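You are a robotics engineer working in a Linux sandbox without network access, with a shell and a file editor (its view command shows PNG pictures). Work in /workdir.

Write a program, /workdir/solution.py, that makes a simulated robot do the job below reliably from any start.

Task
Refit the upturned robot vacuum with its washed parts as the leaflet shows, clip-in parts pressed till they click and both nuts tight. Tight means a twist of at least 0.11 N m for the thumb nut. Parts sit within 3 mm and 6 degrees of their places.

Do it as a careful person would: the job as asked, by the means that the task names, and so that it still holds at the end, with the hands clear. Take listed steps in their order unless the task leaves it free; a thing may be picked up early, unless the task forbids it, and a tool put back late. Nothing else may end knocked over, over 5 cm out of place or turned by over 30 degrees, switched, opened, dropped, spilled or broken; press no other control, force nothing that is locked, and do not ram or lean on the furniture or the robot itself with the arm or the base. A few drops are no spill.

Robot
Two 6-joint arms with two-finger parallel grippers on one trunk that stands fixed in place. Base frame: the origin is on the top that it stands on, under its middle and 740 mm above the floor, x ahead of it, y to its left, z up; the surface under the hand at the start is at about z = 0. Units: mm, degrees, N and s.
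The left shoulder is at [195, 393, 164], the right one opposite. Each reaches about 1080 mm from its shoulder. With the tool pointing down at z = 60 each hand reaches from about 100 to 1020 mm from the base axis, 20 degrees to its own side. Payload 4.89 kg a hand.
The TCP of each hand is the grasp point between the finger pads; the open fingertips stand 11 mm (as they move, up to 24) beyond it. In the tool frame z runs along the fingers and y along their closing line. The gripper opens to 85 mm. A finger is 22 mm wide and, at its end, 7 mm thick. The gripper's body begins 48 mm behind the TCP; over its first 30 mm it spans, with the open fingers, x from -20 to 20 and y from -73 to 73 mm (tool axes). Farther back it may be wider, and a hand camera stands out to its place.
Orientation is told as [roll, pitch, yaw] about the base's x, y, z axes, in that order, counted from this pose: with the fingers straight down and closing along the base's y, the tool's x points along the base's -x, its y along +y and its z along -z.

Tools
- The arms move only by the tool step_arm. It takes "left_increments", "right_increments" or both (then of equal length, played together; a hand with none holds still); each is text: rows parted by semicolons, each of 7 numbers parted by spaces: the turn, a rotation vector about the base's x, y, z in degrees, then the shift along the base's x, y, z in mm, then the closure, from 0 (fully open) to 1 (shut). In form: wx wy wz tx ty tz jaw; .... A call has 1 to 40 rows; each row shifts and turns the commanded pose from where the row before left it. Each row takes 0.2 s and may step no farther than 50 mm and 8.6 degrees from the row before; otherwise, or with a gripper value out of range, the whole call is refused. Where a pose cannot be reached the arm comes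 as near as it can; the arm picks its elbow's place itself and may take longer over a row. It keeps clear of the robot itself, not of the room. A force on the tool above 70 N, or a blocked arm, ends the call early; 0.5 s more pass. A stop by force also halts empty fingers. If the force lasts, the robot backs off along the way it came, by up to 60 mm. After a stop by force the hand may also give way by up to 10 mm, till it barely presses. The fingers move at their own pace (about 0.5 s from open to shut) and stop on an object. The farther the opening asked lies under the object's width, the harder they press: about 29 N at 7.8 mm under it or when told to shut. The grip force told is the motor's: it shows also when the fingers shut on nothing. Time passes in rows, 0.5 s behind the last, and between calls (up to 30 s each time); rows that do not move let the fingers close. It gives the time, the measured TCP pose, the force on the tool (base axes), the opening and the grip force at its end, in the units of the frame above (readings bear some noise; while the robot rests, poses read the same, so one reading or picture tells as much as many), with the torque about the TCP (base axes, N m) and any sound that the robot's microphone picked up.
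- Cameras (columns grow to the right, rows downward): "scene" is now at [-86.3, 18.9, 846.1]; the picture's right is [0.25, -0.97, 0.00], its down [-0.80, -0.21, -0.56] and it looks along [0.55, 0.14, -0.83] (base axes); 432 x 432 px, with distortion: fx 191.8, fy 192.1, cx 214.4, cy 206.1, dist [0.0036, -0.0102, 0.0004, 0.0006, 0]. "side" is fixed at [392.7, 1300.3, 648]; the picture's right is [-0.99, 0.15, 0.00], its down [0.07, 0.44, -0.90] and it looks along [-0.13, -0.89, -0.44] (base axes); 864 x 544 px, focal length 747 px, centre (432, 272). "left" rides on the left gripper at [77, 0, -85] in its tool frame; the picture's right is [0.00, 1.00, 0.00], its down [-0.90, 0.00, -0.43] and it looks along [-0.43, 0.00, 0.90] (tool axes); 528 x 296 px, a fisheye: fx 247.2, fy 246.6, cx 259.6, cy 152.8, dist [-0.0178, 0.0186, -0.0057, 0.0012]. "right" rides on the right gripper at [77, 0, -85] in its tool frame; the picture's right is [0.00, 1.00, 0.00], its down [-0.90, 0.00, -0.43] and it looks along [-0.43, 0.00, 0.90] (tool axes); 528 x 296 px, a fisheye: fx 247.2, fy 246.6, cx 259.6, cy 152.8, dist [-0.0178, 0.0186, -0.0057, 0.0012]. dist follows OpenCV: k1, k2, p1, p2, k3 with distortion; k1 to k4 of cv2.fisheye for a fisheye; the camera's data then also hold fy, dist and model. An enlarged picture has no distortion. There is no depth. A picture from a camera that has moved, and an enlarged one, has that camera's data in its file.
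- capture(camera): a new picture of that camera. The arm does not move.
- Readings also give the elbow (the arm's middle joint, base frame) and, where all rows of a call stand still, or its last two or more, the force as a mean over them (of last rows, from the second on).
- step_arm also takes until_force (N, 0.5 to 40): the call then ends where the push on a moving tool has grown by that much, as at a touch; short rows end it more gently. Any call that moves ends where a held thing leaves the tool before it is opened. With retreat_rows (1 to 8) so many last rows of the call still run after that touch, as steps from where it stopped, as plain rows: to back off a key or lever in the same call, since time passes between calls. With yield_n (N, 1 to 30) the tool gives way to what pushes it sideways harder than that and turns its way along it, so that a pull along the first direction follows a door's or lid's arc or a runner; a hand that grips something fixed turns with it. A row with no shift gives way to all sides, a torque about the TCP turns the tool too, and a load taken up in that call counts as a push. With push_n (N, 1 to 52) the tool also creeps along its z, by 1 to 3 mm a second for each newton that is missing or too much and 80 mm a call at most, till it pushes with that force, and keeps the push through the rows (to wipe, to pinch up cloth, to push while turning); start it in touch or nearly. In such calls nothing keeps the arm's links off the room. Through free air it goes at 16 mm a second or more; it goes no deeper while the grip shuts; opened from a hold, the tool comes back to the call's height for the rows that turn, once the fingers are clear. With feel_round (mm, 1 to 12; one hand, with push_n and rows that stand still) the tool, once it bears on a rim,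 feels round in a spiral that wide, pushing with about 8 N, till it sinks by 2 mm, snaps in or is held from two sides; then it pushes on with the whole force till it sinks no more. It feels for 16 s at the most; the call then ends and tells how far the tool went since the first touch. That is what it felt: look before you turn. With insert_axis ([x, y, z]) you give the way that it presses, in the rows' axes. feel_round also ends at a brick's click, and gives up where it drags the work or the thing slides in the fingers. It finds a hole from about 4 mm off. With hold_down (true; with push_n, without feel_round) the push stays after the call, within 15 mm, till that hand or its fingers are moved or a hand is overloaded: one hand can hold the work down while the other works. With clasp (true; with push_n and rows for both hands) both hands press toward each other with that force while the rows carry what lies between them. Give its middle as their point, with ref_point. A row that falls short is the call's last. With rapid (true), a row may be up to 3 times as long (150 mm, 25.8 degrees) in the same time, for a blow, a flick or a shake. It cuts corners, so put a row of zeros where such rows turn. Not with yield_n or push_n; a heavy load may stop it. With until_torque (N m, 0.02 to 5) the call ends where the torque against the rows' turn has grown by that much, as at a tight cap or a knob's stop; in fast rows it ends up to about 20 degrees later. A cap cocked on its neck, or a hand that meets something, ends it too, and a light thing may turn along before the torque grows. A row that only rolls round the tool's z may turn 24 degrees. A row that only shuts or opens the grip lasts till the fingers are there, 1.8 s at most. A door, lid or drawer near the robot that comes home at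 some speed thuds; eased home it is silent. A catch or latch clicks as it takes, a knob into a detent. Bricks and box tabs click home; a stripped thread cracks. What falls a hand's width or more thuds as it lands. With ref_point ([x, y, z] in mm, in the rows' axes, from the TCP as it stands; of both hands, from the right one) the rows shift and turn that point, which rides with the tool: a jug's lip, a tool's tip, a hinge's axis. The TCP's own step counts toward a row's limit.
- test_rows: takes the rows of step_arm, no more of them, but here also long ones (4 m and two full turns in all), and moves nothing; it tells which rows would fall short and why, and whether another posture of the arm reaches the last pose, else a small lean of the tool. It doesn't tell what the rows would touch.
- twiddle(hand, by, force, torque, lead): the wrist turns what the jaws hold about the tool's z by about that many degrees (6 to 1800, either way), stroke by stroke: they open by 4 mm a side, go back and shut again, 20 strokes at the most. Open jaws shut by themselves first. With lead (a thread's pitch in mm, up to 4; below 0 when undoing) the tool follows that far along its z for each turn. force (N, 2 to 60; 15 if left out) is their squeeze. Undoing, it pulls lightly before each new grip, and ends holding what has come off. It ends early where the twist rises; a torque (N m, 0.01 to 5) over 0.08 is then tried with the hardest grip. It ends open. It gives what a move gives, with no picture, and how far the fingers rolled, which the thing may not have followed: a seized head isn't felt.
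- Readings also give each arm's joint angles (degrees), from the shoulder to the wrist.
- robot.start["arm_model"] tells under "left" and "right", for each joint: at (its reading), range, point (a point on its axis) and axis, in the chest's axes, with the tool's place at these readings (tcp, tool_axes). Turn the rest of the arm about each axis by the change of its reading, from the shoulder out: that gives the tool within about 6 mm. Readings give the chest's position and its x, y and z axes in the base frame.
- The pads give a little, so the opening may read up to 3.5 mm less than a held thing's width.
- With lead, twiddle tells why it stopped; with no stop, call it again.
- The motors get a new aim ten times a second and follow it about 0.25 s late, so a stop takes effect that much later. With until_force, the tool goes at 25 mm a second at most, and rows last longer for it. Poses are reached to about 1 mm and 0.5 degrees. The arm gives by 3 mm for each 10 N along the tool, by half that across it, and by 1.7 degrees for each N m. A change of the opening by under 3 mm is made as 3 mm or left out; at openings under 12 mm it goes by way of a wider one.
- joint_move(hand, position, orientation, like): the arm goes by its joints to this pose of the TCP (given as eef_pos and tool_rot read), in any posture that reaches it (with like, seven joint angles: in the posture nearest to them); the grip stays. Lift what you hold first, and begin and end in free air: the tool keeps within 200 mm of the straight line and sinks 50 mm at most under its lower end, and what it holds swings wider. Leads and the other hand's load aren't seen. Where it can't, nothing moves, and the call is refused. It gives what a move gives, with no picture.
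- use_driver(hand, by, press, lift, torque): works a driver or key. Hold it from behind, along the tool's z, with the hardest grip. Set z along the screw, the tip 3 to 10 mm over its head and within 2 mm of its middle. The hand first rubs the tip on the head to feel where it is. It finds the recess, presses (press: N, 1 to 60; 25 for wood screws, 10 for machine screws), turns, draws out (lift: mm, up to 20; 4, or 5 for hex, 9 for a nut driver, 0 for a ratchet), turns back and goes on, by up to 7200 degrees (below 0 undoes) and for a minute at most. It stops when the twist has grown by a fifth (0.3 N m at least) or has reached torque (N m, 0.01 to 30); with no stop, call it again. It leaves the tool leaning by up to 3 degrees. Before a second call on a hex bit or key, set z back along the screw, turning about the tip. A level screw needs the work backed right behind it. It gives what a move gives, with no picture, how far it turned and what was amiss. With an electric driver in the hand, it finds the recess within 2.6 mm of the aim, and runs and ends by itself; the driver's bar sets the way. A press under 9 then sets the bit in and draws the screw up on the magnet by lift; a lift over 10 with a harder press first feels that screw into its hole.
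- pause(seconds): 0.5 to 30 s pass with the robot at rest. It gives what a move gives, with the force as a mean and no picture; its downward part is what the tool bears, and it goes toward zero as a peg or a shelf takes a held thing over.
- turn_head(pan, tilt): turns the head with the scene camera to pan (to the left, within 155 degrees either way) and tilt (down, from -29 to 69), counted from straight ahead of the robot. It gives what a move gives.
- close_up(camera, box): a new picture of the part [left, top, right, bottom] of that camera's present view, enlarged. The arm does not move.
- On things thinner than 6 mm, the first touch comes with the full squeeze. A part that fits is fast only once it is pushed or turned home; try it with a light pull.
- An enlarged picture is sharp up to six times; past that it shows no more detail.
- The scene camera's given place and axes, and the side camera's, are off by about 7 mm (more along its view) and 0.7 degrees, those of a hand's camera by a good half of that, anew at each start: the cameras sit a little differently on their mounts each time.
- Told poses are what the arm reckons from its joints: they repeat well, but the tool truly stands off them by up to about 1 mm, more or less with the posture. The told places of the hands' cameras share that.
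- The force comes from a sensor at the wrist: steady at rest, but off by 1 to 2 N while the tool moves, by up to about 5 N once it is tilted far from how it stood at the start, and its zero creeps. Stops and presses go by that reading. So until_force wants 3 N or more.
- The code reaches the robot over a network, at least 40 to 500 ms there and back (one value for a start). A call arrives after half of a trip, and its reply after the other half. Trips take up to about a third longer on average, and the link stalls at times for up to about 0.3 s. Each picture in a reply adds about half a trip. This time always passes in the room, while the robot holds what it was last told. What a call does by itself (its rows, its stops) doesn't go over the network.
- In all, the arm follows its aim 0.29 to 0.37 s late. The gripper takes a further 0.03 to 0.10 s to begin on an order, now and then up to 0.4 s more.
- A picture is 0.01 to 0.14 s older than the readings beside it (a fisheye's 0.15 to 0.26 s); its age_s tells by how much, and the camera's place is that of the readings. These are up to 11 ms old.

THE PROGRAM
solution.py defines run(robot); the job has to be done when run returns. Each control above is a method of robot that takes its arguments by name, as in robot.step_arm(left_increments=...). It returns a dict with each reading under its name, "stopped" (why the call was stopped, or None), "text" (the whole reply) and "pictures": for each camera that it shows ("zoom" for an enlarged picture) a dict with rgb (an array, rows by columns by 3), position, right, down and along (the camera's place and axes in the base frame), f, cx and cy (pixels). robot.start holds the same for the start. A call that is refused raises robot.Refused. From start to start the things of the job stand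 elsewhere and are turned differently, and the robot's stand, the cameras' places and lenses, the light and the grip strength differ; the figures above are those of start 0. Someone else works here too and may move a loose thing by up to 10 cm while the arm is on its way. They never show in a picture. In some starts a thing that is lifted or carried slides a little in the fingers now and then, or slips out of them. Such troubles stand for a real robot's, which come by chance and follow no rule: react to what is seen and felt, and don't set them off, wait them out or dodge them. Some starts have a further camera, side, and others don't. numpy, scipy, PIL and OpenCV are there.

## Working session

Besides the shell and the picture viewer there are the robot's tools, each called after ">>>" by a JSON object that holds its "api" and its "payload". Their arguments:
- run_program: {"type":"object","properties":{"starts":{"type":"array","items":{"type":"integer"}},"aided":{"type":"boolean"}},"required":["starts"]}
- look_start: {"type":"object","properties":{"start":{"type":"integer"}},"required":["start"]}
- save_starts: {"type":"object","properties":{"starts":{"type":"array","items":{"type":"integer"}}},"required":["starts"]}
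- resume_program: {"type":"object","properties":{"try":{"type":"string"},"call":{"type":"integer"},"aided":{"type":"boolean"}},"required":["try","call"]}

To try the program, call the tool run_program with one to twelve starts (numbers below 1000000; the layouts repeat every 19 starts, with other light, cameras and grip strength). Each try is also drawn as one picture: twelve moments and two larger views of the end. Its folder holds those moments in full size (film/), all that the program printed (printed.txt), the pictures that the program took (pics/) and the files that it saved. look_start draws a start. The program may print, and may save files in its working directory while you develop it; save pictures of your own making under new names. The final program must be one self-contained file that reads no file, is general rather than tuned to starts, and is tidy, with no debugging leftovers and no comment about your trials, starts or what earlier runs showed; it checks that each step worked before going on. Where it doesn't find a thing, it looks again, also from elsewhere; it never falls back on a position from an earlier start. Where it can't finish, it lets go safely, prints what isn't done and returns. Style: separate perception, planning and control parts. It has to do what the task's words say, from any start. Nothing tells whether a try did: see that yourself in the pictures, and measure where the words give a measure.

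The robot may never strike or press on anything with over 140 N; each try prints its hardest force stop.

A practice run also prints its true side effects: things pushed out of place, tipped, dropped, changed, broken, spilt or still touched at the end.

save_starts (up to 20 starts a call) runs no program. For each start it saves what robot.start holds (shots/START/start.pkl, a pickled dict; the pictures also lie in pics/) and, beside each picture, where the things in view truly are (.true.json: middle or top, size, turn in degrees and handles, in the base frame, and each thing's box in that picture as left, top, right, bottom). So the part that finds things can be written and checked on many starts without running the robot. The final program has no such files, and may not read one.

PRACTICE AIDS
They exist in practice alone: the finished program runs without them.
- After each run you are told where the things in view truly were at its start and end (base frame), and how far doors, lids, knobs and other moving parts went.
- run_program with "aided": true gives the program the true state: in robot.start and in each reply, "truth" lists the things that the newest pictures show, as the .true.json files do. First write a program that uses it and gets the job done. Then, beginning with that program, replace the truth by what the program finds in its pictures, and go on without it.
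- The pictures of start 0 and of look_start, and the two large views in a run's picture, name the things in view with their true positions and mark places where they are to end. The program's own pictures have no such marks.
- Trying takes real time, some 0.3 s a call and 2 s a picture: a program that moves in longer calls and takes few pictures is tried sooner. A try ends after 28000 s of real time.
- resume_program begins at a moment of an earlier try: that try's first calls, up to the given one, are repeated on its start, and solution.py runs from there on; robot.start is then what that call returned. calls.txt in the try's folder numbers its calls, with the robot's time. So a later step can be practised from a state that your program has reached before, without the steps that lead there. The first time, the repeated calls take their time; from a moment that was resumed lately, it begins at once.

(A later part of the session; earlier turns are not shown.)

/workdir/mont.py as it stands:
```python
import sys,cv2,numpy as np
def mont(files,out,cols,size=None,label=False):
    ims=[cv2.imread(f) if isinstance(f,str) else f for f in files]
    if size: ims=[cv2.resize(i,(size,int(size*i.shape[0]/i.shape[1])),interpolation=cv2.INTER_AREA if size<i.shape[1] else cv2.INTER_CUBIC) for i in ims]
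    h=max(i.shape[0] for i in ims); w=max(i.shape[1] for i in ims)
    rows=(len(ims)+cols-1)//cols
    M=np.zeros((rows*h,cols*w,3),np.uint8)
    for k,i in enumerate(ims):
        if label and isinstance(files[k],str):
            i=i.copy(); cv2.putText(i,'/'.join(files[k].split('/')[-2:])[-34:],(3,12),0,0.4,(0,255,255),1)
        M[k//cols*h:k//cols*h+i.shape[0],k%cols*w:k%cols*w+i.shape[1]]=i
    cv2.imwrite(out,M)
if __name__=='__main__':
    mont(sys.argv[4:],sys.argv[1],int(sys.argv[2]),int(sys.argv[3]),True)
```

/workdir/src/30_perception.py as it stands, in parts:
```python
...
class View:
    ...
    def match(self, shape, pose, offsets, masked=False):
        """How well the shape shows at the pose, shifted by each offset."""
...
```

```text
truly, at the start (base frame, mm): robot vacuum middle [351.0, 3.0, 46.0], turned -90.0 degrees; battery pack middle [272.0, 409.0, 28.0], turned -90.0 degrees; orange roller middle [389.0, 375.0, 18.0], turned -90.0 degrees; green roller middle [334.0, 374.0, 18.0], turned -90.0 degrees; side brush middle [488.0, 250.0, 11.0], turned -90.0 degrees; side brush middle [403.0, 250.0, 11.0], turned -90.0 degrees; dust cup middle [484.0, -280.0, 31.0], turned -91.0 degrees; foam filter middle [404.0, -253.0, 29.0], turned -91.0 degrees; pleated filter middle [402.0, -338.0, 29.0], turned -91.0 degrees; mop pad middle [226.0, -289.0, 10.0], turned -91.0 degrees; mop pad middle [224.0, -379.0, 10.0], turned -91.0 degrees; battery cover middle [214.0, 404.0, 12.0], turned -90.0 degrees; drive module middle [240.0, 314.0, 30.0], turned -90.0 degrees; drive module middle [240.0, 248.0, 30.0], turned -90.0 degrees; castor middle [312.0, -336.0, 24.0], turned -91.0 degrees; roller guard middle [472.0, 375.0, 11.0], turned -90.0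 degrees
truly, at the end (base frame, mm): robot vacuum middle [351.0, 3.0, 46.0], turned -90.0 degrees; battery pack middle [430.0, 3.0, 48.0], turned -90.0 degrees; orange roller middle [372.0, 2.0, 63.0], turned -90.0 degrees; green roller middle [330.0, 2.0, 63.0], turned -90.0 degrees; side brush middle [448.0, 92.0, 73.0], turned -90.0 degrees; side brush middle [448.0, -86.0, 73.0], turned -87.0 degrees; dust cup middle [258.0, 3.0, 51.0], turned -90.0 degrees; foam filter middle [258.0, 29.0, 53.0], turned 90.0 degrees; pleated filter middle [259.0, -22.0, 53.0], turned 90.0 degrees; mop pad middle [273.0, -94.0, 81.0], turned 179.0 degrees; mop pad middle [273.0, 99.0, 81.0], turned -151.0 degrees; battery cover middle [429.0, 3.0, 70.0], turned -90.0 degrees; drive module middle [351.0, 115.0, 66.0], turned -90.0 degrees; drive module middle [351.0, -109.0, 66.0], turned -90.0 degrees; castor middle [478.0, 3.0, 70.0], turned -91.0 degrees; roller guard middle [351.0, 3.0, 69.0], turned -90.0 degrees
rue #502 [ 0.6  0.  -1.1 -0.   0.  -0. ] [0.9, 0.0, 1.3] 17.8
  lower -> True
  [121] seated mop disc [271.5  99.5  49.8   0. ] tilt 0.1 s0.96 n83 c0.81
   off [ 0.33 -0.1   0.28  0.   -0.1  -0.  ]
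== mop pad (-79, -97, 74) #506 t=1258
  [122] rough mop pad [ 226.4 -287.8    4.5    0. ] tilt 0.1 s0.70 n82 c0.58
  [123] spot mop pad [ 226.2 -289.1    4.3   -0. ] tilt 0.0 s0.84 n98 c0.68
  grip by left yaw 0 lean 0
  [124] gripped mop pad [ 226.1 -290.3    4.4   -0.3] tilt 0.2 s0.77 n66 c0.23
   width 53.9 grip 26.9 vs expected [ 0.04 -0.47 -0.11  0.    0.   -0.  ] loose [ 0.23 -0.01 -0.19  0.03  0.45 -0.  ] s0.78
  [125] held mop pad [ 272.  -114.5  122.   -89.9] tilt 0.2 s0.77 n66 c0.24
   slide [-0.42  0.68 -0.18 -0.01 -0.17  0.01] width 53.9 
  [126] anchor [351.4   2.3   0.3   0. ] tilt 0.0 s0.88 n162 c0.80
    feel 6 True #526 [ 0.3 -0.5  7.3 -0.1  0.   0.1] [-0.8, -1.0, -0.4] 53.9
  lower -> False
  [127] held mop pad [ 273.5 -115.2  122.1  -89.9] tilt 0.1 s0.77 n68 c0.24
   slide [-0.06  0.38  0.    0.01 -0.23  0.01] width 53.9 
  [128] anchor [351.2   2.4   0.    0. ] tilt 0.0 s0.88 n172 c0.80
    feel 6 True #534 [ 0.1  0.4  1.3 -0.1  0.   0.1] [-0.3, -2.1, 0.3] 53.9
  lower -> True
    feel 6 True #539 [-0.4  0.4 15.  -0.1 -0.2 89.9] [-0.9, -1.5, 0.6] 28.0
    feel 40 True #540 [-0.2  0.2 15.1  0.2 -0.4 90. ] [-0.2, -1.7, 1.7] 28.0
  pushed to 1.6
  [129] seated mop pad [272.4 -94.9  74.2 -90. ] tilt 0.1 s0.64 n74 c0.70
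   off [ 0.09 -0.26  0.11  0.01 -0.08 -0.  ]
== mop pad (-79, 97, 74) #544 t=1337
  [130] rough mop pad [ 224.2 -377.8    4.2    0. ] tilt 0.0 s0.68 n82 c0.57
  [131] spot mop pad [ 224.  -379.1    4.3    0. ] tilt 0.0 s0.87 n102 c0.80
  grip by left yaw -30 lean 0
  [132] gripped mop pad [ 224.  -379.1    4.2  149.9] tilt 0.3 s0.79 n70 c0.27
   width 53.9 grip 24.2 vs expected [ 0.11 -0.42  0.09 -0.01  0.01  0.  ] loose [ 0.2   0.02 -0.17 -0.15  0.49  0.  ] s0.79
  [133] held mop pad [272.6  79.8 122.7  90. ] tilt 0.4 s0.77 n68 c0.43
   slide [-0.12  0.43 -0.16 -0.03 -0.25  0.  ] width 53.9 
  [134] anchor [351.    2.4   0.3   0. ] tilt 0.0 s0.93 n166 c0.80
    feel 6 True #560 [ 0.2  0.1  0.9  0.1  0.3 -0. ] [-0.5, -2.1, 0.5] 53.9
  lower -> True
    feel 6 True #565 [-0.2 -0.3 13.2  0.   0.2 90. ] [-1.1, -2.1, 0.1] 28.0
    feel 40 True #566 [-0.  -0.8 13.2  0.2 -0.2 90.2] [-0.2, -1.4, 1.1] 28.0
  pushed to 1.3
  [135] seated mop pad [271.9  98.7  74.3  90. ] tilt 0.0 s0.61 n72 c0.61
   off [-0.11 -0.64  0.07  0.   -0.03 -0.  ]

start 18: the program ran to its end; ended at 1556 s after 709 calls; force stops 1, the hardest at 109 N; side effects: vac disc1 is still touched; picture: runs/018_start18/film.png
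truly, at the start (base frame, mm): robot vacuum middle [306.0, 150.0, 46.0], turned -90.0 degrees; battery pack middle [238.0, 535.0, 28.0], turned -90.0 degrees; orange roller middle [355.0, 500.0, 18.0], turned -90.0 degrees; green roller middle [300.0, 500.0, 18.0], turned -90.0 degrees; side brush middle [453.0, 375.0, 11.0], turned -90.0 degrees; side brush middle [368.0, 375.0, 11.0], turned -90.0 degrees; dust cup middle [446.0, -129.0, 31.0], turned -92.0 degrees; foam filter middle [367.0, -102.0, 29.0], turned -92.0 degrees; pleated filter middle [365.0, -187.0, 29.0], turned -92.0 degrees; mop pad middle [189.0, -137.0, 10.0], turned -92.0 degrees; mop pad middle [186.0, -227.0, 10.0], turned -92.0 degrees; battery cover middle [180.0, 530.0, 12.0], turned -90.0 degrees; drive module middle [205.0, 440.0, 30.0], turned -90.0 degrees; drive module middle [205.0, 374.0, 30.0], turned -90.0 degrees; castor middle [275.0, -184.0, 24.0], turned -92.0 degrees; roller guard middle [438.0, 500.0, 11.0], turned -90.0 degrees
truly, at the end (base frame, mm): robot vacuum middle [305.0, 149.0, 46.0], turned -91.0 degrees; battery pack middle [384.0, 149.0, 48.0], turned 89.0 degrees; orange roller middle [326.0, 148.0, 63.0], turned -91.0 degrees; green roller middle [285.0, 149.0, 63.0], turned -91.0 degrees; side brush middle [403.0, 237.0, 73.0], turned -95.0 degrees; side brush middle [401.0, 59.0, 73.0], turned -91.0 degrees; dust cup middle [212.0, 150.0, 51.0], turned -91.0 degrees; foam filter middle [211.0, 176.0, 52.0], turned -91.0 degrees; pleated filter middle [207.0, 74.0, 84.0], turned 12.0 degrees; mop pad middle [189.0, -137.0, 10.0], turned -92.0 degrees; mop pad middle [186.0, -227.0, 10.0], turned -92.0 degrees; battery cover middle [383.0, 148.0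, 70.0], turned 89.0 degrees; drive module middle [307.0, 261.0, 66.0], turned 89.0 degrees; drive module middle [304.0, 37.0, 66.0], turned -91.0 degrees; castor middle [432.0, 148.0, 70.0], turned -102.0 degrees; roller guard middle [305.0, 149.0, 69.0], turned -90.0 degrees
 None) #676 [ -0.2   0.3   4.2  -0.3  -0.9 -99.8] [0.5, -0.6, -0.2] 38.0
    twiddle (900.0, None) #677 [ -0.3   0.2   0.2   0.   -0.6 -99.6] [0.4, 0.1, -0.7] 38.0
  STOPPED #678 the twist at the wrist rose to the torque asked for
    twiddle (259.0, 'the twist at the wrist rose to the torque asked for') #678 [-0.   0.6 -0.4 -0.4  0.4 46.2] [0.4, 0.4, -0.5] 37.6
    feel 6 True #683 [ 0.1  0.8  8.4  0.1  0.1 -0.1] [0.8, 0.1, 0.2] 10.4
  pushed to -0.3
  [145] seated thumb nut [395.5 237.5  80.6  -0.7] tilt 0.0 s0.96 n52 c0.66
   off [-0.21  0.22 -0.11 -0.01 -0.01  0.  ]
== mop disc (-79, -97, 48.75) #686 t=1528
  [146] rough mop disc [ 273.9 -263.5    3.9    0. ] tilt 0.0 s0.81 n66 c0.89
  [147] spot mop disc [ 272.3 -263.8    4.5   -0. ] tilt 0.0 s0.81 n68 c0.82
  grip by right yaw 0 lean 0
  [148] gripped mop disc [ 272.4 -263.5    4.3    0.2] tilt 0.3 s0.88 n47 c0.62
   width 18.0 grip 23.2 vs expected [ 0.11  0.47  0.2   0.    0.01 -0.  ] loose [ 0.11 -0.    0.05  0.    0.29  0.  ] s0.88
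  [149] held mop disc [245.5  51.9 111.6  -0.4] tilt 0.3 s1.00 n53 c0.42
   slide [ 0.04 -0.27 -0.02  0.13 -0.05 -0.01] width 18.0 
  [150] anchor [305.2 148.7   0.8  -0.6] tilt 0.0 s0.59 n83 c0.80
  SETBACK in lower #702: the right arm did not get there: out of reach
  [151] trouble [0. 0. 0. 0.] tilt 0.0 s0.00 n0 c1.00
  SETBACK in recover #705: the right arm did not get there: out of reach
  [152] trouble [0. 0. 0. 0.] tilt 0.0 s0.00 n0 c1.00
  SETBACK in recover #708: the right arm did not get there: out of reach
FAILED mop disc 1534, in run
    job.fit(kind, seat)
    ~~~~~~~^^^^^^^^^^^^
  File "solution.py", line 1460, in g
    try: r = f(self, *a, **k)
             ~^^^^^^^^^^^^^^^
  File "solution.py", line 1423, in fit
    raise trouble
  File "solution.py", line 1414, in fit
    self.recover()
    ~~~~~~~~~~~~^^
  File "solution.py", line 1460, in g
    try: r = f(self, *a, **k)
             ~^^^^^^^^^^^^^^^
  File "solution.py", line 1407, in recover
    hand.rise(max(CLEAR + hand.hang - hand.aim[2, 3], 0), 15)
    ~~~~~~~~~^^^^^^^^^^^^^^^^^^^^^^^^^^^^^^^^^^^^^^^^^^^^^^^^
  File "solution.py", line 921, in rise
    self.go(raised(self.aim, height), stride=stride)
    ~~~~~~~^^^^^^^^^^^^^^^^^^^^^^^^^^^^^^^^^^^^^^^^^
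  File "solution.py", line 907, in go
    raise Setback(f"the {self.side} arm did not get there: {stopped or 'out of reach'}")
<run_path>.Setback: the right arm did not get there: out of reach

  [153] failed [0. 0. 0. 0.] tilt 0.0 s0.00 n0 c1.00
```

```bash
cd /workdir && for s in 2 3 5 6 7 8 9 10 11 12 13 18; do echo "=== start $s"; grep -E "^==|SETBACK|FAILED|SLID|STOPPED|MISSED|NOT GRIPPED|DRAG|FEEL_ROUND|lower -> False|HEARD #[0-9]+ [^s]|HEARD #[0-9]+ snap." runs/018_start$s/printed.txt | grep -v "twist at the wrist" | awk '/^==/{h=$0;next}{if(h){print h;h=""};print}' | cut -c1-150 | head -40; done
```

```text
=== start 2
== battery cover (78, 0, 62.0) #61 t=142
  lower -> False
   slide [-1.39 -0.5   3.54  0.08 -1.32 -0.01] width 48.0 SLID
== green roller (-21, 0, 48.5) #93 t=206
   slide [ 0.12  0.16 -1.2   0.    0.23 -0.03] width 27.5 SLID
== roller guard (0, 0, 62.0) #169 t=382
  STOPPED #194 stopped in row 3 (left hand): the held thing left the tool; the commanded pose is now the measured one
== pleated filter (-94, -26, 27) #276 t=638
   slide [ 1.08  0.4   0.89 -0.08  2.51  0.42] width 36.1 SLID
  lower -> False
   slide [ 1.09  1.33  2.33 -0.37  2.95  0.32] width 36.1 SLID
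  lower -> False
   slide [ 1.36  1.37  2.45 -0.44  3.02  0.31] width 36.1 SLID
  lower -> False
   slide [ 1.51  0.97  2.79 -0.19  3.1   0.24] width 36.1 SLID
  lower -> False
   slide [ 1.62  0.81  2.8  -0.19  3.33  0.29] width 36.1 SLID
  lower -> False
   slide [ 1.54  1.19  2.78 -0.27  3.14  0.44] width 36.1 SLID
  lower -> False
  SETBACK in put_in #339: the pleated filter does not go in
   slide [ 1.2   1.47  2.56 -0.45  3.07  0.33] width 36.1 SLID
  lower -> False
   slide [ 1.58  1.18  2.78 -0.38  3.36  0.34] width 36.1 SLID
  lower -> False
   slide [ 1.4   1.22  2.66 -0.33  3.28  0.38] width 36.1 SLID
  lower -> False
   slide [ 1.58  1.17  2.59 -0.26  3.25  0.39] width 36.1 SLID
  lower -> False
   slide [ 1.61  0.97  3.12 -0.18  3.66  0.33] width 36.1 SLID
  STOPPED #387 stopped in row 13 (right hand): the held thing left the tool; the commanded pose is now the measured one
  SETBACK in feel #387: the pleated filter slipped in the fingers
  [85] MISSED pleated filter [602.8 182.7   4.4  -0.1] tilt 0.0 s0.62 n49 c0.70
  [88] MISSED pleated filter [600.8 183.2   4.3   0. ] tilt 0.0 s0.63 n50 c0.72
  [92] MISSED pleated filter [596.8 186.1   4.6  91.5] tilt 0.0 s0.59 n47 c0.76
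  [96] MISSED pleated filter [208.2 368.3   4.3   3.1] tilt 0.0 s0.39 n31 c0.67
  [99] MISSED pleated filter [600.6 183.    4.2  -0.2] tilt 0.0 s0.60 n48 c0.69
  [103] MISSED pleated filter [208.4 368.6   4.3   2.6] tilt 0.0 s0.40 n32 c0.68
  SETBACK in take #465: the pleated filter could not be gripped
FAILED pleated filter Traceback (most recent call last):
=== start 3
== battery pack (78, 0, 24) #29 t=70
   slide [ 0.7  -0.01  0.87  0.08  1.78 -0.04] width 6.0 SLID
== roller guard (0, 0, 62.0) #126 t=276
   slide [-0.52  0.24 10.28  0.61  0.51 -0.53] width 8.1 SLID
== drive module (0, 112, 39.4) #194 t=446
  GRIP FAILED #202 [ 0.4  0.1 72.3 -0.1 -0.  -0. ] [0.1, 0.6, -0.7] 28.3
== pleated filter (-94, -26, 27) #251 t=554
   slide [-1.09 -0.3   0.24  0.01 -1.56  0.05] width 35.9 SLID
== dust lid (-94, 0, 62.0) #292 t=642
   slide [-0.07 -0.42  8.29 -0.12  2.48  0.17] width 54.1 SLID
=== start 5
== battery pack (78, 0, 24) #37 t=92
   slide [-1.8   0.4   6.75 -0.46 -1.05  0.  ] width 6.0 SLID
== battery cover (78, 0, 62.0) #62 t=141
  DRAG [205.1 491.    3.9  -1.5] [230.1 490.3   3.9  -1.5]
== drive module (0, 112, 39.4) #229 t=435
  GRIP FAILED #238 [-0.2  0.1 72.1 -0.2 -0.2 -0.2] [-0.6, -0.5, 0.9] 28.0
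== dust cup (-94, 0, 24) #264 t=486
   slide [ 0.05 -0.58  3.93  0.02  0.16  0.05] width 6.0 SLID
== foam filter (-94, 26, 27) #321 t=589
  STOPPED #328 stopped in row 2 (right hand): the held thing left the tool; the commanded pose is now the measured one
   slide [-2.27  0.16  6.62 -0.04  0.94  0.12] width 28.4 SLID
  lower -> False
   slide [-1.39 -0.01  5.39  0.13  2.79  0.18] width 28.4 SLID
  lower -> False
   slide [-0.42 -0.3   2.93  0.31  2.45  0.11] width 28.4 SLID
  lower -> False
   slide [-1.66  0.08  4.95  0.18  2.4   0.25] width 28.4 SLID
  lower -> False
   slide [-0.5  -0.49  1.8   0.35  2.08  0.08] width 28.4 SLID
  lower -> False
   slide [-0.84 -0.65  1.29  0.44  1.65  0.06] width 28.4 SLID
  lower -> False
  SETBACK in put_in #385: the foam filter does not go in
   slide [-0.68 -0.25  0.05  0.21  1.03  0.1 ] width 28.4 SLID
  lower -> False
== dust lid (-94, 0, 62.0) #409 t=704
   slide [ 1.01  0.23  0.97 -0.09  1.9   0.35] width 54.0 SLID
== castor (127, 0, 49.6) #431 t=743
   slide [ 0.82 -0.16 -0.31  0.12  1.5   0.  ] width 28.0 SLID
=== start 6
== battery pack (78, 0, 24) #29 t=61
   slide [ 0.19 -0.36  6.64  0.24  0.32 -0.15] width 6.0 SLID
== roller guard (0, 0, 62.0) #127 t=248
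   slide [-0.79  0.27  1.04 -0.2  -0.   -0.07] width 7.9 SLID
== dust lid (-94, 0, 62.0) #287 t=578
   slide [-0.57 -0.22 -0.69  0.11 -1.2   0.03] width 54.0 SLID
=== start 7
== roller guard (0, 0, 62.0) #147 t=282
  lower -> False
   slide [-0.2  -0.49  1.28  0.37  0.19  0.22] width 7.9 SLID
== drive module (0, -112, 39.4) #183 t=339
  lower -> False
== thumb nut (89, -89, 80.5) #401 t=725
  GRIP FAILED #407 [-0.   0.2 72.   0.2  0.2  0.3] [0.2, 0.3, 0.2] 34.8
  GRIP FAILED #413 [ 0.1  0.3 72.2  0.2  0.2  0.3] [0.4, 0.0, 0.2] 34.8
=== start 8
== battery pack (78, 0, 24) #29 t=61
   slide [ 0.5   0.14  4.35 -0.02  1.09  0.03] width 6.0 SLID
== roller guard (0, 0, 62.0) #128 t=240
   slide [-0.1   0.2   1.45 -0.26  0.06 -0.26] width 8.0 SLID
  SETBACK in secure #174: the roller guard is not in its seat
== drive module (0, -112, 39.4) #179 t=336
  STOPPED #192 stopped in row 6 (right hand): the held thing left the tool; the commanded pose is now the measured one
  HEARD #192 thud
  SETBACK in line_up #192: the drive module slipped in the fingers
== pleated filter (-94, -26, 27) #274 t=501
   slide [ 0.15  0.04 -1.1   0.   -0.78  0.27] width 36.0 SLID
=== start 9
== battery pack (78, 0, 24) #31 t=59
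   slide [ 1.   -0.19  0.07  0.14  1.29  0.01] width 6.0 SLID
== battery cover (78, 0, 62.0) #56 t=105
  DRAG [203.7 409.2   4.3  -1.4] [228.7 408.6   4.4  -1.4]
== green roller (-21, 0, 48.5) #93 t=156
   slide [ 0.21 -0.11 -3.32 -0.   -0.33 -0.08] width 27.6 SLID
== roller guard (0, 0, 62.0) #149 t=259
   slide [-0.12  0.66  1.34 -0.12  0.12 -0.19] width 7.9 SLID
  STOPPED #189 stopped in row 3 (left hand): the held thing left the tool; the commanded pose is now the measured one
== drive module (0, 112, 39.4) #216 t=409
  GRIP FAILED #224 [-0.7 -0.  71.6  0.1 -0.3  0.1] [0.4, 0.6, -0.1] 28.1
   slide [ 0.44 -0.12 -1.07  0.17 -0.18 -0.05] width 18.0 SLID
== foam filter (-94, 26, 27) #300 t=554
  STOPPED #307 stopped in row 2 (right hand): the held thing left the tool; the commanded pose is now the measured one
=== start 10
== green roller (-21, 0, 48.5) #74 t=139
   slide [-0.32 -0.22 -2.71  0.   -0.53 -0.1 ] width 28.1 SLID
== orange roller (21, 0, 48.5) #100 t=186
   slide [-0.   -0.16 -3.09  0.   -0.51 -0.07] width 28.1 SLID
== drive module (0, 112, 39.4) #195 t=384
  STOPPED #203 stopped in row 2 (right hand): the force on the tool passed its limit at 78 N (the readings are from after the stop); the commanded pos
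  [40] MISSED drive module [600.4   7.2   4.4  87.7] tilt 0.0 s0.67 n69 c0.39
== foam filter (-94, 26, 27) #277 t=529
  STOPPED #284 stopped in row 2 (right hand): the held thing left the tool; the commanded pose is now the measured one
  STOPPED #286 stopped in row 3 (right hand): the held thing left the tool; the commanded pose is now the measured one
  SETBACK in take #286: the foam filter slipped in the fingers
   slide [-0.65  0.15  2.44 -0.09  0.19 -0.04] width 28.4 SLID
== thumb nut (89, -89, 80.5) #381 t=694
  GRIP FAILED #388 [ 0.5 -0.4 71.8  0.1  0.1 -0. ] [0.4, -0.2, 0.1] 34.9
=== start 11
== battery cover (78, 0, 62.0) #57 t=124
  [9] MISSED battery cover [436.9 -69.    4.1   3.3] tilt 0.0 s0.64 n45 c0.42
== roller guard (0, 0, 62.0) #156 t=350
  STOPPED #180 stopped in row 3 (left hand): the held thing left the tool; the commanded pose is now the measured one
== drive module (0, 112, 39.4) #208 t=476
   slide [-0.76 -0.23 -0.26 -0.03 -1.43 -0.02] width 17.9 SLID
== dust cup (-94, 0, 24) #229 t=519
  [48] MISSED dust cup [436.4 -99.7   4.6   3.4] tilt 0.0 s0.61 n83 c0.63
== dust lid (-94, 0, 62.0) #310 t=691
   slide [-0.09  0.34 -0.64 -0.11 -1.06  0.31] width 54.0 SLID
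== side brush (89, -89, 66.0) #354 t=782
  lower -> False
=== start 12
== battery cover (78, 0, 62.0) #55 t=115
  GRIP FAILED #63 [-0.1 -0.1 71.5 -0.   0.3  0.1] [-0.2, -0.8, -0.4] 58.0
  [10] MISSED battery cover [ 488.7 -138.5    4.4   90.1] tilt 0.0 s0.63 n49 c0.36
  DRAG [196.  484.5   3.9   4.4] [235.9 487.6   3.9   4.4]
   slide [-0.04 -0.43  1.18  0.11  0.67 -0.17] width 48.0 SLID
== green roller (-21, 0, 48.5) #114 t=199
   slide [ 0.41  0.32 -2.98 -0.   -0.15  0.13] width 28.0 SLID
== orange roller (21, 0, 48.5) #158 t=290
   slide [1.17 0.31 0.52 0.   0.25 0.11] width 27.6 SLID
== foam filter (-94, 26, 27) #313 t=596
   slide [-0.82  0.06  1.94  0.06 -0.13  0.04] width 28.0 SLID
== dust lid (-94, 0, 62.0) #335 t=633
   slide [ 1.42 -0.44  0.82  0.12  1.24  0.07] width 54.0 SLID
== thumb nut (89, -89, 80.5) #420 t=792
  GRIP FAILED #431 [ 0.3  0.5 71.9  0.   0.  -0. ] [0.3, -0.6, -0.8] 35.2
=== start 13
== battery cover (78, 0, 62.0) #53 t=107
   slide [-2.77  0.42  2.58 -0.12 -3.64  0.13] width 47.9 SLID
== drive module (0, -112, 39.4) #174 t=349
  lower -> False
   slide [ 0.74 -0.14  6.77  0.05  2.05 -0.35] width 17.8 SLID
== drive module (0, 112, 39.4) #206 t=422
  GRIP FAILED #215 [ 0.   0.1 72.1  0.  -0.1 -0. ] [0.1, 0.5, -0.8] 28.0
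== dust cup (-94, 0, 24) #241 t=481
  STOPPED #260 stopped in row 6 (right hand): the held thing left the tool; the commanded pose is now the measured one
  SETBACK in line_up #260: the dust cup slipped in the fingers
== foam filter (-94, 26, 27) #318 t=624
   slide [-0.58  0.35  0.63 -0.04 -1.01  0.12] width 28.7 SLID
== dust lid (-94, 0, 62.0) #339 t=662
   slide [0.35 0.33 4.39 0.06 2.37 0.09] width 53.9 SLID
== mop pad (-79, -97, 74) #506 t=1258
  lower -> False
=== start 18
== battery pack (78, 0, 24) #29 t=62
   slide [-3.84 -0.11  2.64  0.07 -1.71 -0.02] width 6.0 SLID
== battery cover (78, 0, 62.0) #59 t=112
  DRAG [184.6 535.1   3.8  -0.1] [209.6 535.    3.8  -0.1]
   slide [-1.06 -0.25  0.32  0.03  0.61 -0.01] width 48.0 SLID
== orange roller (21, 0, 48.5) #153 t=268
   slide [ 0.28  0.29 -1.19  0.01 -0.21  0.05] width 27.6 SLID
== roller guard (0, 0, 62.0) #180 t=315
  lower -> False
  lower -> False
  lower -> False
== drive module (0, -112, 39.4) #237 t=401
   slide [-0.49  0.34 -0.07 -0.12 -1.07  0.04] width 18.0 SLID
  lower -> False
   slide [-0.75  0.31 -0.39 -0.03 -1.24 -0.03] width 18.0 SLID
== drive module (0, 112, 39.4) #273 t=471
   slide [-0.06  0.71 10.19  0.2   0.48  0.08] width 18.0 SLID
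== dust cup (-94, 0, 24) #297 t=517
   slide [-0.07  0.57  1.9  -0.73 -0.76  0.01] width 6.0 SLID
== pleated filter (-94, -26, 27) #332 t=578
   slide [ 0.59  0.06  0.63 -0.03  2.37  0.2 ] width 36.0 SLID
  lower -> False
  STOPPED #352 stopped in row 5 (right hand): the held thing left the tool; the commanded pose is now the measured one
  SETBACK in line_up #352: the pleated filter slipped in the fingers
  [69] MISSED pleated filter [329.1 -93.6   4.3  -1.9] tilt 0.0 s0.55 n44 c0.77
  [73] MISSED pleated filter [328.8 -93.7   4.2  -1. ] tilt 0.0 s0.54 n43 c0.77
  [77] MISSED pleated filter [329.4 -93.6   4.2  -1.6] tilt 0.0 s0.49 n39 c0.77
  [79] MISSED pleated filter [ 259.5 -294.6    4.3   88.5] tilt 0.0 s0.42 n34 c0.61
  STOPPED #404 stopped in row 5 (right hand): the force on the tool passed its limit at 109 N (the readings are from after the stop); the commanded po
  SETBACK in take #404: the right arm did not get there: stopped in row 5 (right hand): the force on the tool passed its limit at 109 N (the readings 
  [86] MISSED pleated filter [546.6 267.2   3.9 161.2] tilt 0.0 s0.58 n46 c0.79
  [90] MISSED pleated filter [ 230.8 -338.3    4.5   88.3] tilt 0.0 s0.56 n30 c0.57
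  [94] MISSED pleated filter [576.3 209.5   4.2   0.2] tilt 0.0 s0.57 n25 c0.83
  SETBACK in survey #457: the right arm did not get there: out of reach
FAILED pleated filter line 1269, in take
== dust lid (-94, 0, 62.0) #478 t=861
   slide [ 0.09 -0.04  1.01 -0.12  0.67 -0.07] width 54.0 SLID
  lower -> False
   slide [-15.76  -0.13  12.43  -0.   -34.24   0.09] width 54.0 SLID
  lower -> False
```

```bash
cd /workdir && cat > stats.py <<'E'
import re,sys,glob,collections,numpy as np
run=sys.argv[1]
S=collections.defaultdict(lambda: collections.defaultdict(list))
for f in sorted(glob.glob(f'runs/{run}_start*/printed.txt')):
    part=None
    for l in open(f):
        m=re.match(r'== (.*?) \(',l)
        if m: part=m.group(1); S[part]['n'].append(1)
        m=re.match(r'\s+\[\d+\] (rough|spot|gripped|held|anchor|seated) .* s([\d.]+) n(\d+) c([\d.]+)',l)
        if m and part:
            S[part][m.group(1)].append(float(m.group(2)))
            if m.group(1) in('spot','seated'): S[part][m.group(1)+'_c'].append(float(m.group(4)))
        if 'HEARD' in l and 'snap' in l: S[part]['snap'].append(1)
        m=re.match(r'\s+pushed to (.*)',l)
        if m: S[part]['push'].append(float(m.group(1)))
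for p,d in S.items():
    print('%-15s n%d snaps%d'%(p,len(d['n']),len(d['snap'])),' '.join('%s %.2f/%.2f'%(k,np.min(d[k]),np.median(d[k])) for k in ('rough','spot','spot_c','gripped','held','anchor','seated','seated_c') if d[k]), 'push',(min(d['push']),max(d['push'])) if d['push'] else '')
E
python3 stats.py 018; python3 mont.py /tmp/leaf.png 3 600 $(for s in 2 3 5 6 7 8; do echo runs/018_start$s/leaf.jpg; done)
```

```text
battery pack    n12 snaps0 rough 0.78/0.90 spot 0.93/0.98 spot_c 0.41/0.52 gripped 0.97/0.99 held 0.92/1.00 anchor 0.95/0.97 seated 0.77/0.91 seated_c 0.17/0.41 push (-0.4, 0.6)
battery cover   n12 snaps12 rough 0.59/0.85 spot 0.72/0.99 spot_c 0.50/0.76 gripped 0.96/1.00 held 0.94/1.00 anchor 0.92/0.97 seated 0.76/0.90 seated_c 0.43/0.61 push 
green roller    n12 snaps0 rough 0.55/0.74 spot 0.93/0.94 spot_c 0.74/0.81 gripped 0.88/0.95 held 0.91/0.93 anchor 0.93/0.97 seated 0.73/0.99 seated_c 0.85/0.89 push (-0.4, 0.7)
orange roller   n12 snaps0 rough 0.57/0.81 spot 0.93/0.96 spot_c 0.70/0.73 gripped 0.93/0.94 held 0.89/0.93 anchor 0.88/0.96 seated 0.73/0.99 seated_c 0.85/0.87 push (-0.4, 0.7)
roller guard    n12 snaps12 rough 0.51/0.85 spot 0.87/0.93 spot_c 0.78/0.83 gripped 0.83/0.91 held 0.85/0.91 anchor 0.85/0.91 seated 0.89/0.98 seated_c 0.50/0.62 push (-2.0, 2.9)
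drive module    n24 snaps24 rough 0.60/0.80 spot 0.71/0.86 spot_c 0.51/0.73 gripped 0.78/0.88 held 0.70/0.86 anchor 0.82/0.89 seated 0.53/0.67 seated_c 0.42/0.55 push 
dust cup        n12 snaps0 rough 0.30/0.55 spot 0.93/0.96 spot_c 0.38/0.56 gripped 0.81/0.95 held 0.86/0.96 anchor 0.88/0.92 seated 0.95/0.96 seated_c 0.83/0.89 push (-0.7, -0.0)
pleated filter  n12 snaps0 rough 0.43/0.58 spot 0.65/0.97 spot_c 0.45/0.68 gripped 0.95/0.98 held 0.67/0.83 anchor 0.88/0.91 seated 0.70/1.00 seated_c 0.75/0.82 push (0.8, 1.4)
foam filter     n12 snaps0 rough 0.87/0.97 spot 0.99/1.00 spot_c 0.73/0.88 gripped 0.93/1.00 held 0.64/0.98 anchor 0.75/0.90 seated 0.75/0.98 seated_c 0.13/0.74 push 
dust lid        n12 snaps10 rough 0.72/0.80 spot 0.92/0.98 spot_c 0.66/0.71 gripped 0.85/0.94 held 0.50/0.94 anchor 0.66/0.86 seated 0.93/0.98 seated_c 0.49/0.56 push (-13.4, 16.6)
castor          n12 snaps12 rough 0.77/0.94 spot 0.94/0.97 spot_c 0.30/0.56 gripped 0.92/0.95 held 0.91/0.97 anchor 0.85/0.89 seated 0.98/0.99 seated_c 0.51/0.60 push 
side brush      n24 snaps0 rough 0.45/0.91 spot 0.90/0.99 spot_c 0.36/0.48 gripped 0.84/0.96 held 0.86/0.93 anchor 0.83/0.88 seated 0.88/0.95 seated_c 0.49/0.68 push 
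thumb nut       n24 snaps0 rough 0.57/0.77 spot 0.84/0.93 spot_c 0.39/0.54 gripped 0.88/0.94 held 0.88/0.95 anchor 0.82/0.89 seated 0.92/0.97 seated_c 0.53/0.62 push (-1.1, -0.0)
mop disc        n23 snaps22 rough 0.71/0.87 spot 0.81/0.90 spot_c 0.58/0.82 gripped 0.86/0.91 held 0.87/0.96 anchor 0.59/0.90 seated 0.94/0.98 seated_c 0.53/0.71 push 
mop pad         n22 snaps0 rough 0.57/0.70 spot 0.78/0.85 spot_c 0.63/0.71 gripped 0.74/0.79 held 0.73/0.78 anchor 0.19/0.90 seated 0.61/0.81 seated_c 0.30/0.48 push (0.4, 1.8)
```

View /tmp/leaf.png

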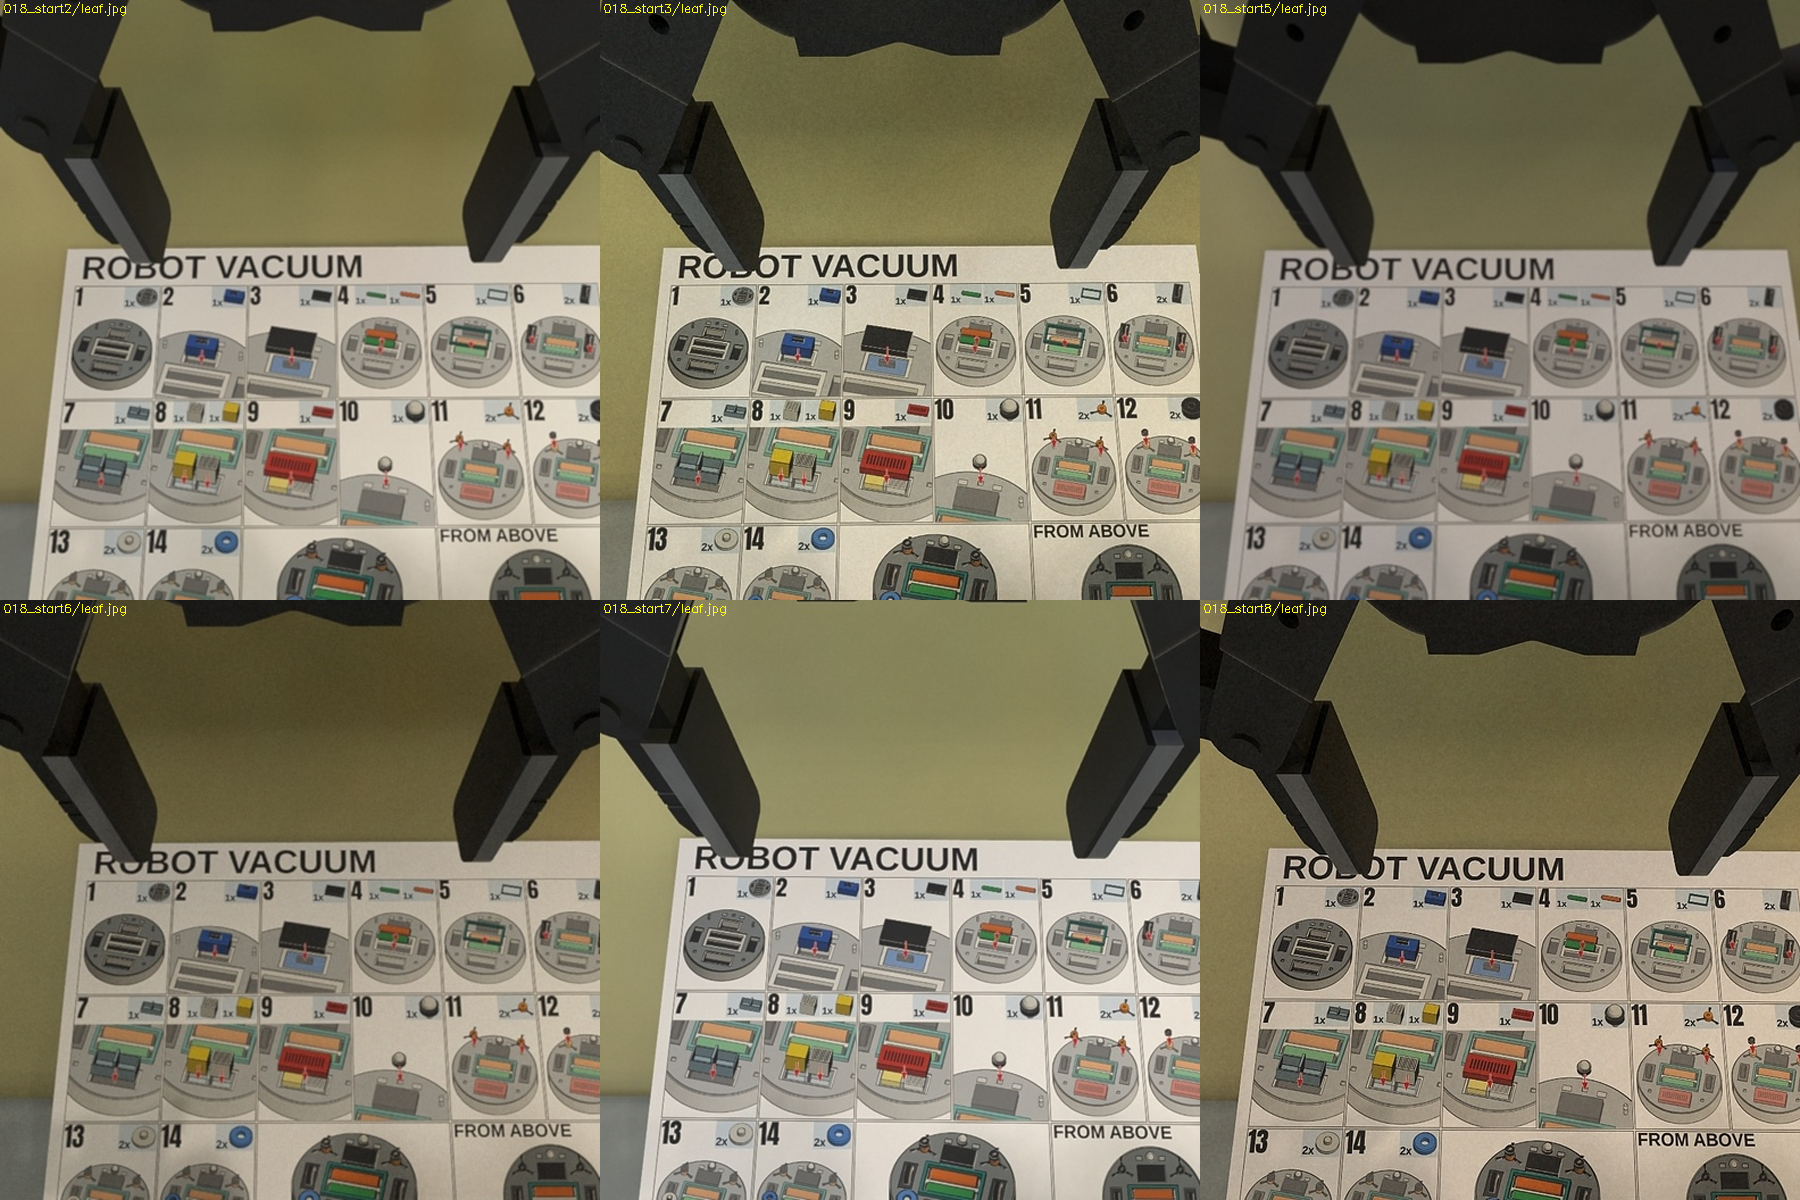

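```bash
cd /workdir && python3 mont.py /tmp/leaf.png 3 450 $(for s in 9 10 11 12 13 18; do echo runs/018_start$s/leaf.jpg; done); awk '/^== pleated/,/^== foam/' runs/018_start2/printed.txt | head -42 | cut -c1-170
```

```text
== pleated filter (-94, -26, 27) #276 t=638
  [55] rough pleated filter [ 418.1 -186.1    3.8   -2.2] tilt 0.1 s0.93 n83 c0.87
  [56] spot pleated filter [ 417.7 -186.5    4.4   -2.4] tilt 0.0 s1.00 n80 c0.81
  grip by right yaw 88 lean 0
  [57] gripped pleated filter [ 418.3 -186.8    4.7   -2.7] tilt 0.4 s0.98 n59 c0.56
   width 36.1 grip 29.2 vs expected [-0.16 -0.87 -0.33  0.02 -0.02 -0.18] loose [-0.19 -0.17 -0.88  0.17 -0.74  0.28] s0.98
  [58] held pleated filter [265.8 142.1 117.8  -0.5] tilt 2.1 s0.81 n46 c0.64
   slide [ 1.08  0.4   0.89 -0.08  2.51  0.42] width 36.1 SLID
  [59] anchor [360.6 149.8   0.3  -0. ] tilt 0.0 s0.89 n281 c0.80
    feel 6 True #294 [ 0.4 -0.2  5.1 -0.3  0.1  0. ] [0.8, -0.4, 1.2] 36.1
  lower -> False
  [60] held pleated filter [ 267.4  103.6  116.9 -179.9] tilt 0.4 s0.71 n41 c0.76
   slide [ 1.09  1.33  2.33 -0.37  2.95  0.32] width 36.1 SLID
  [61] anchor [360.8 150.    0.2  -0. ] tilt 0.0 s0.92 n246 c0.80
    feel 6 True #303 [ 0.2 -0.5  4.   0.5 -0.   0.4] [-0.1, -1.6, 2.1] 36.1
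  lower -> False
  [62] held pleated filter [ 267.1  103.5  117.8 -179.9] tilt 0.7 s0.71 n41 c0.76
   slide [ 1.36  1.37  2.45 -0.44  3.02  0.31] width 36.1 SLID
  [63] anchor [360.9 150.   -0.   -0. ] tilt 0.0 s0.91 n244 c0.80
    feel 6 True #314 [ 0.5 -0.3  8.3 -0.  -0.2  0.4] [-0.3, -0.3, -0.4] 36.1
  lower -> False
  [64] held pleated filter [ 266.4  104.   118.7 -179.9] tilt 0.7 s0.71 n41 c0.76
   slide [ 1.51  0.97  2.79 -0.19  3.1   0.24] width 36.1 SLID
  [65] anchor [360.6 149.9   0.1  -0. ] tilt 0.0 s0.92 n247 c0.80
    feel 6 True #323 [ 0.4 -0.   6.3  0.2 -0.1 -0. ] [1.4, -0.6, 0.8] 36.1
  lower -> False
  [66] held pleated filter [266.6 103.5 118.2 179.6] tilt 0.8 s0.72 n42 c0.77
   slide [ 1.62  0.81  2.8  -0.19  3.33  0.29] width 36.1 SLID
  [67] anchor [360.6 150.    0.1  -0. ] tilt 0.0 s0.90 n242 c0.80
    feel 6 True #331 [-0.2  0.2 14.1  0.2 -0.3 -0.1] [0.2, -1.1, 0.8] 36.1
  lower -> False
  [68] held pleated filter [266.7 104.  118.7 179.5] tilt 1.1 s0.69 n40 c0.77
   slide [ 1.54  1.19  2.78 -0.27  3.14  0.44] width 36.1 SLID
  [69] anchor [360.9 150.2   0.1  -0.1] tilt 0.0 s0.93 n250 c0.80
    feel 6 True #338 [ 0.3 -0.  10.9  0.2  0.   0.4] [0.3, -0.5, -0.3] 36.1
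  lower -> False
  SETBACK in put_in #339: the pleated filter does not go in
  [70] trouble [0. 0. 0. 0.] tilt 0.0 s0.00 n0 c1.00
  [71] held pleated filter [ 266.4  103.8  118.6 -179.8] tilt 1.0 s0.73 n42 c0.77
   slide [ 1.2   1.47  2.56 -0.45  3.07  0.33] width 36.1 SLID
  [72] anchor [360.8 150.    0.2  -0. ] tilt 0.0 s0.90 n243 c0.80
    feel 6 True #350 [-0.  -0.4  6.6  0.4 -0.1  0.4] [1.5, 0.0, 1.2] 36.1
```

View /tmp/leaf.png

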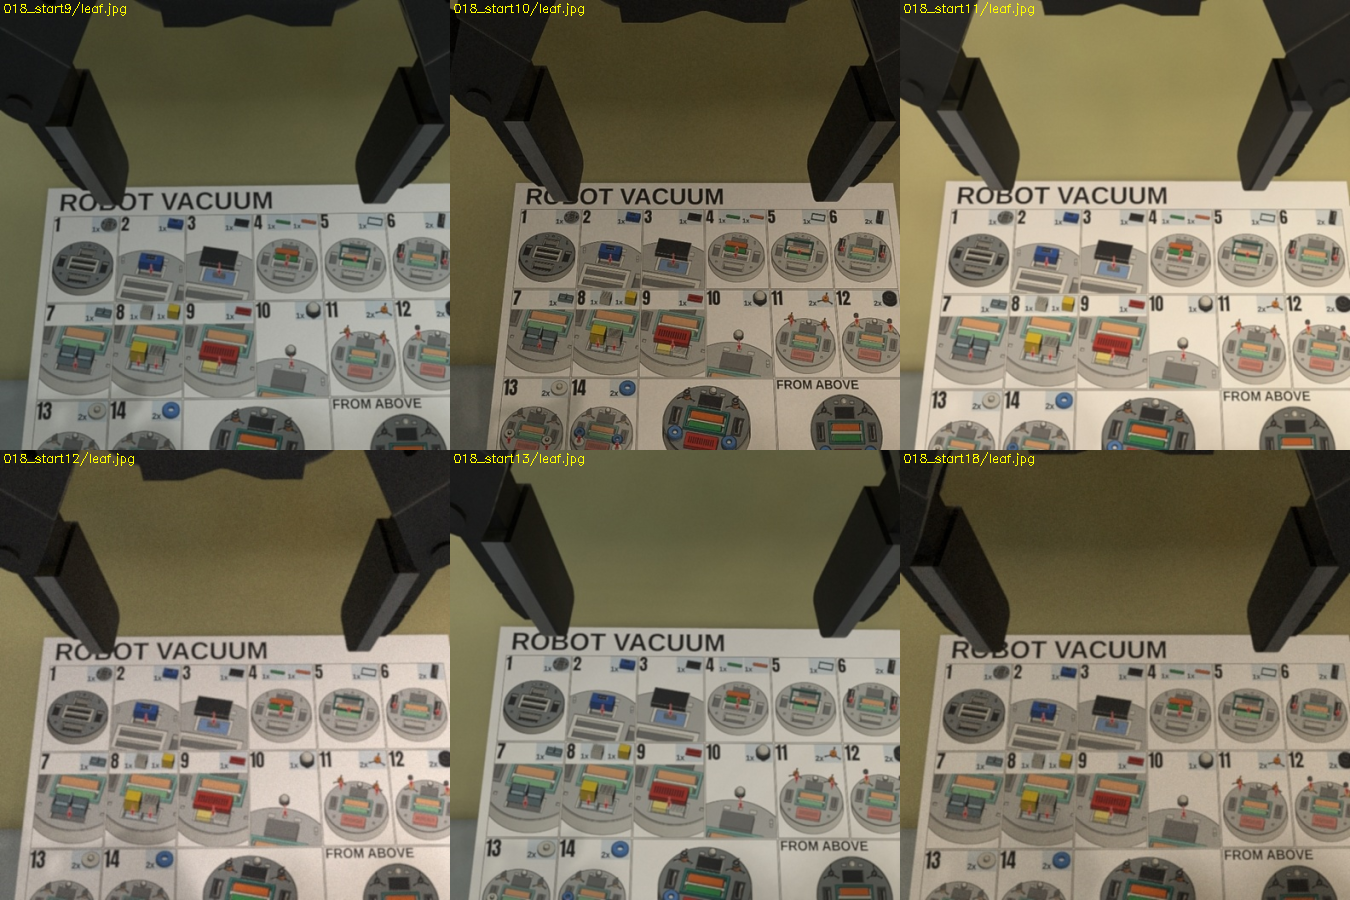

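```bash
cd /workdir && awk '/^== foam/,/^== dust lid/' runs/018_start10/printed.txt | cut -c1-170; awk '/^== foam/,/^== dust lid/' runs/018_start5/printed.txt | cut -c1-170 | grep -v anchor| head -30; python3 mont.py /tmp/m.png 4 420 runs/018_start2/n057.jpg runs/018_start2/n058.jpg runs/018_start2/n060.jpg runs/018_start2/n059.jpg
```

```text
== foam filter (-94, 26, 27) #277 t=529
  [59] rough foam filter [ 421.5 -228.2    4.8    0.1] tilt 0.0 s1.00 n70 c0.57
  [60] spot foam filter [ 424.6 -225.3    4.1    0.1] tilt 0.1 s1.00 n80 c0.73
  grip by right yaw -90 lean 0
  STOPPED #284 stopped in row 2 (right hand): the held thing left the tool; the commanded pose is now the measured one
  [61] gripped foam filter [ 424.4 -225.4    4.4   -0.2] tilt 0.2 s1.00 n45 c0.60
   width 28.7 grip 5.8 vs expected [ 0.08 -0.16 -0.24 -0.02  0.    0.22] loose [ 0.04  0.1  -0.96 -0.18 -0.43  0.02] s1.00
  STOPPED #286 stopped in row 3 (right hand): the held thing left the tool; the commanded pose is now the measured one
  SETBACK in take #286: the foam filter slipped in the fingers
  [62] trouble [0. 0. 0. 0.] tilt 0.0 s0.00 n0 c1.00
  [63] held foam filter [240.    5.4 116.    1.2] tilt 0.5 s0.64 n29 c0.14
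   slide [-0.65  0.15  2.44 -0.09  0.19 -0.04] width 28.4 SLID
  [64] anchor [333.9   1.5   0.2   1.1] tilt 0.0 s0.97 n315 c0.80
  lower -> True
  [65] seated foam filter [240.1  23.6  27.2   1.4] tilt 0.0 s0.81 n40 c0.13
   off [ 0.66 -2.09 -0.02  0.03  0.03  0.27]
== dust lid (-94, 0, 62.0) #299 t=562
== foam filter (-94, 26, 27) #321 t=589
  [61] rough foam filter [ 412.4 -130.5    4.3    0.7] tilt 0.1 s0.92 n82 c0.80
  [62] spot foam filter [ 412.6 -131.3    4.2    2.1] tilt 0.1 s1.00 n80 c0.96
  grip by right yaw -88 lean 0
  STOPPED #328 stopped in row 2 (right hand): the held thing left the tool; the commanded pose is now the measured one
  [63] gripped foam filter [ 412.4 -132.9    3.9    2.1] tilt 0.0 s0.93 n41 c0.93
   width 30.4 grip 10.5 vs expected [-1.54 -0.3   0.25 -0.    0.   -0.05] loose [-0.57  0.09  1.98 -0.06 -0.41 -0.23] s1.00
  [64] held foam filter [266.1 103.3 108.7   0.3] tilt 0.6 s0.82 n41 c0.73
   slide [-2.27  0.16  6.62 -0.04  0.94  0.12] width 28.4 SLID
    feel 3.5 True #336 [-0.   0.1 27.4  0.1 -0.2 -0. ] [-0.1, -0.6, 0.4] 28.4
  lower -> False
  [66] held foam filter [266.2 106.3 116.9   0.2] tilt 1.6 s0.82 n41 c0.74
   slide [-1.39 -0.01  5.39  0.13  2.79  0.18] width 28.4 SLID
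    feel 3.5 True #343 [ 0.   0.5 27.8  0.3 -0.1 -0.2] [-0.1, -0.5, 0.2] 28.4
  lower -> False
  [68] held foam filter [266.3 106.5 117.5   0.2] tilt 0.5 s0.86 n35 c0.74
   slide [-0.42 -0.3   2.93  0.31  2.45  0.11] width 28.4 SLID
    feel 3.5 True #353 [-0.3 -0.1 28.4 -0.1  0.1 -0.1] [-0.3, -0.2, -0.1] 28.4
  lower -> False
  [70] held foam filter [265.9 104.1 114.2   0.1] tilt 0.5 s0.98 n40 c0.74
   slide [-1.66  0.08  4.95  0.18  2.4   0.25] width 28.4 SLID
    feel 3.5 True #365 [ 0.8  0.4 28.3 -0.  -0.1 -0.2] [0.0, 0.1, 0.3] 28.4
  lower -> False
  [72] held foam filter [266.3 106.2 118.7   0.3] tilt 0.7 s0.88 n36 c0.74
   slide [-0.5  -0.49  1.8   0.35  2.08  0.08] width 28.4 SLID
    feel 3.5 True #374 [-0.3  0.  30.1 -0.1 -0.3 -0.1] [-0.2, -1.9, 0.3] 28.4
  lower -> False
  [74] held foam filter [266.2 104.4 116.6   0.2] tilt 0.8 s0.86 n35 c0.60
   slide [-0.84 -0.65  1.29  0.44  1.65  0.06] width 28.4 SLID
    feel 3.5 True #384 [-0.2  0.5 29.9  0.2 -0.2 -0.1] [0.2, -0.4, -0.4] 28.4
```

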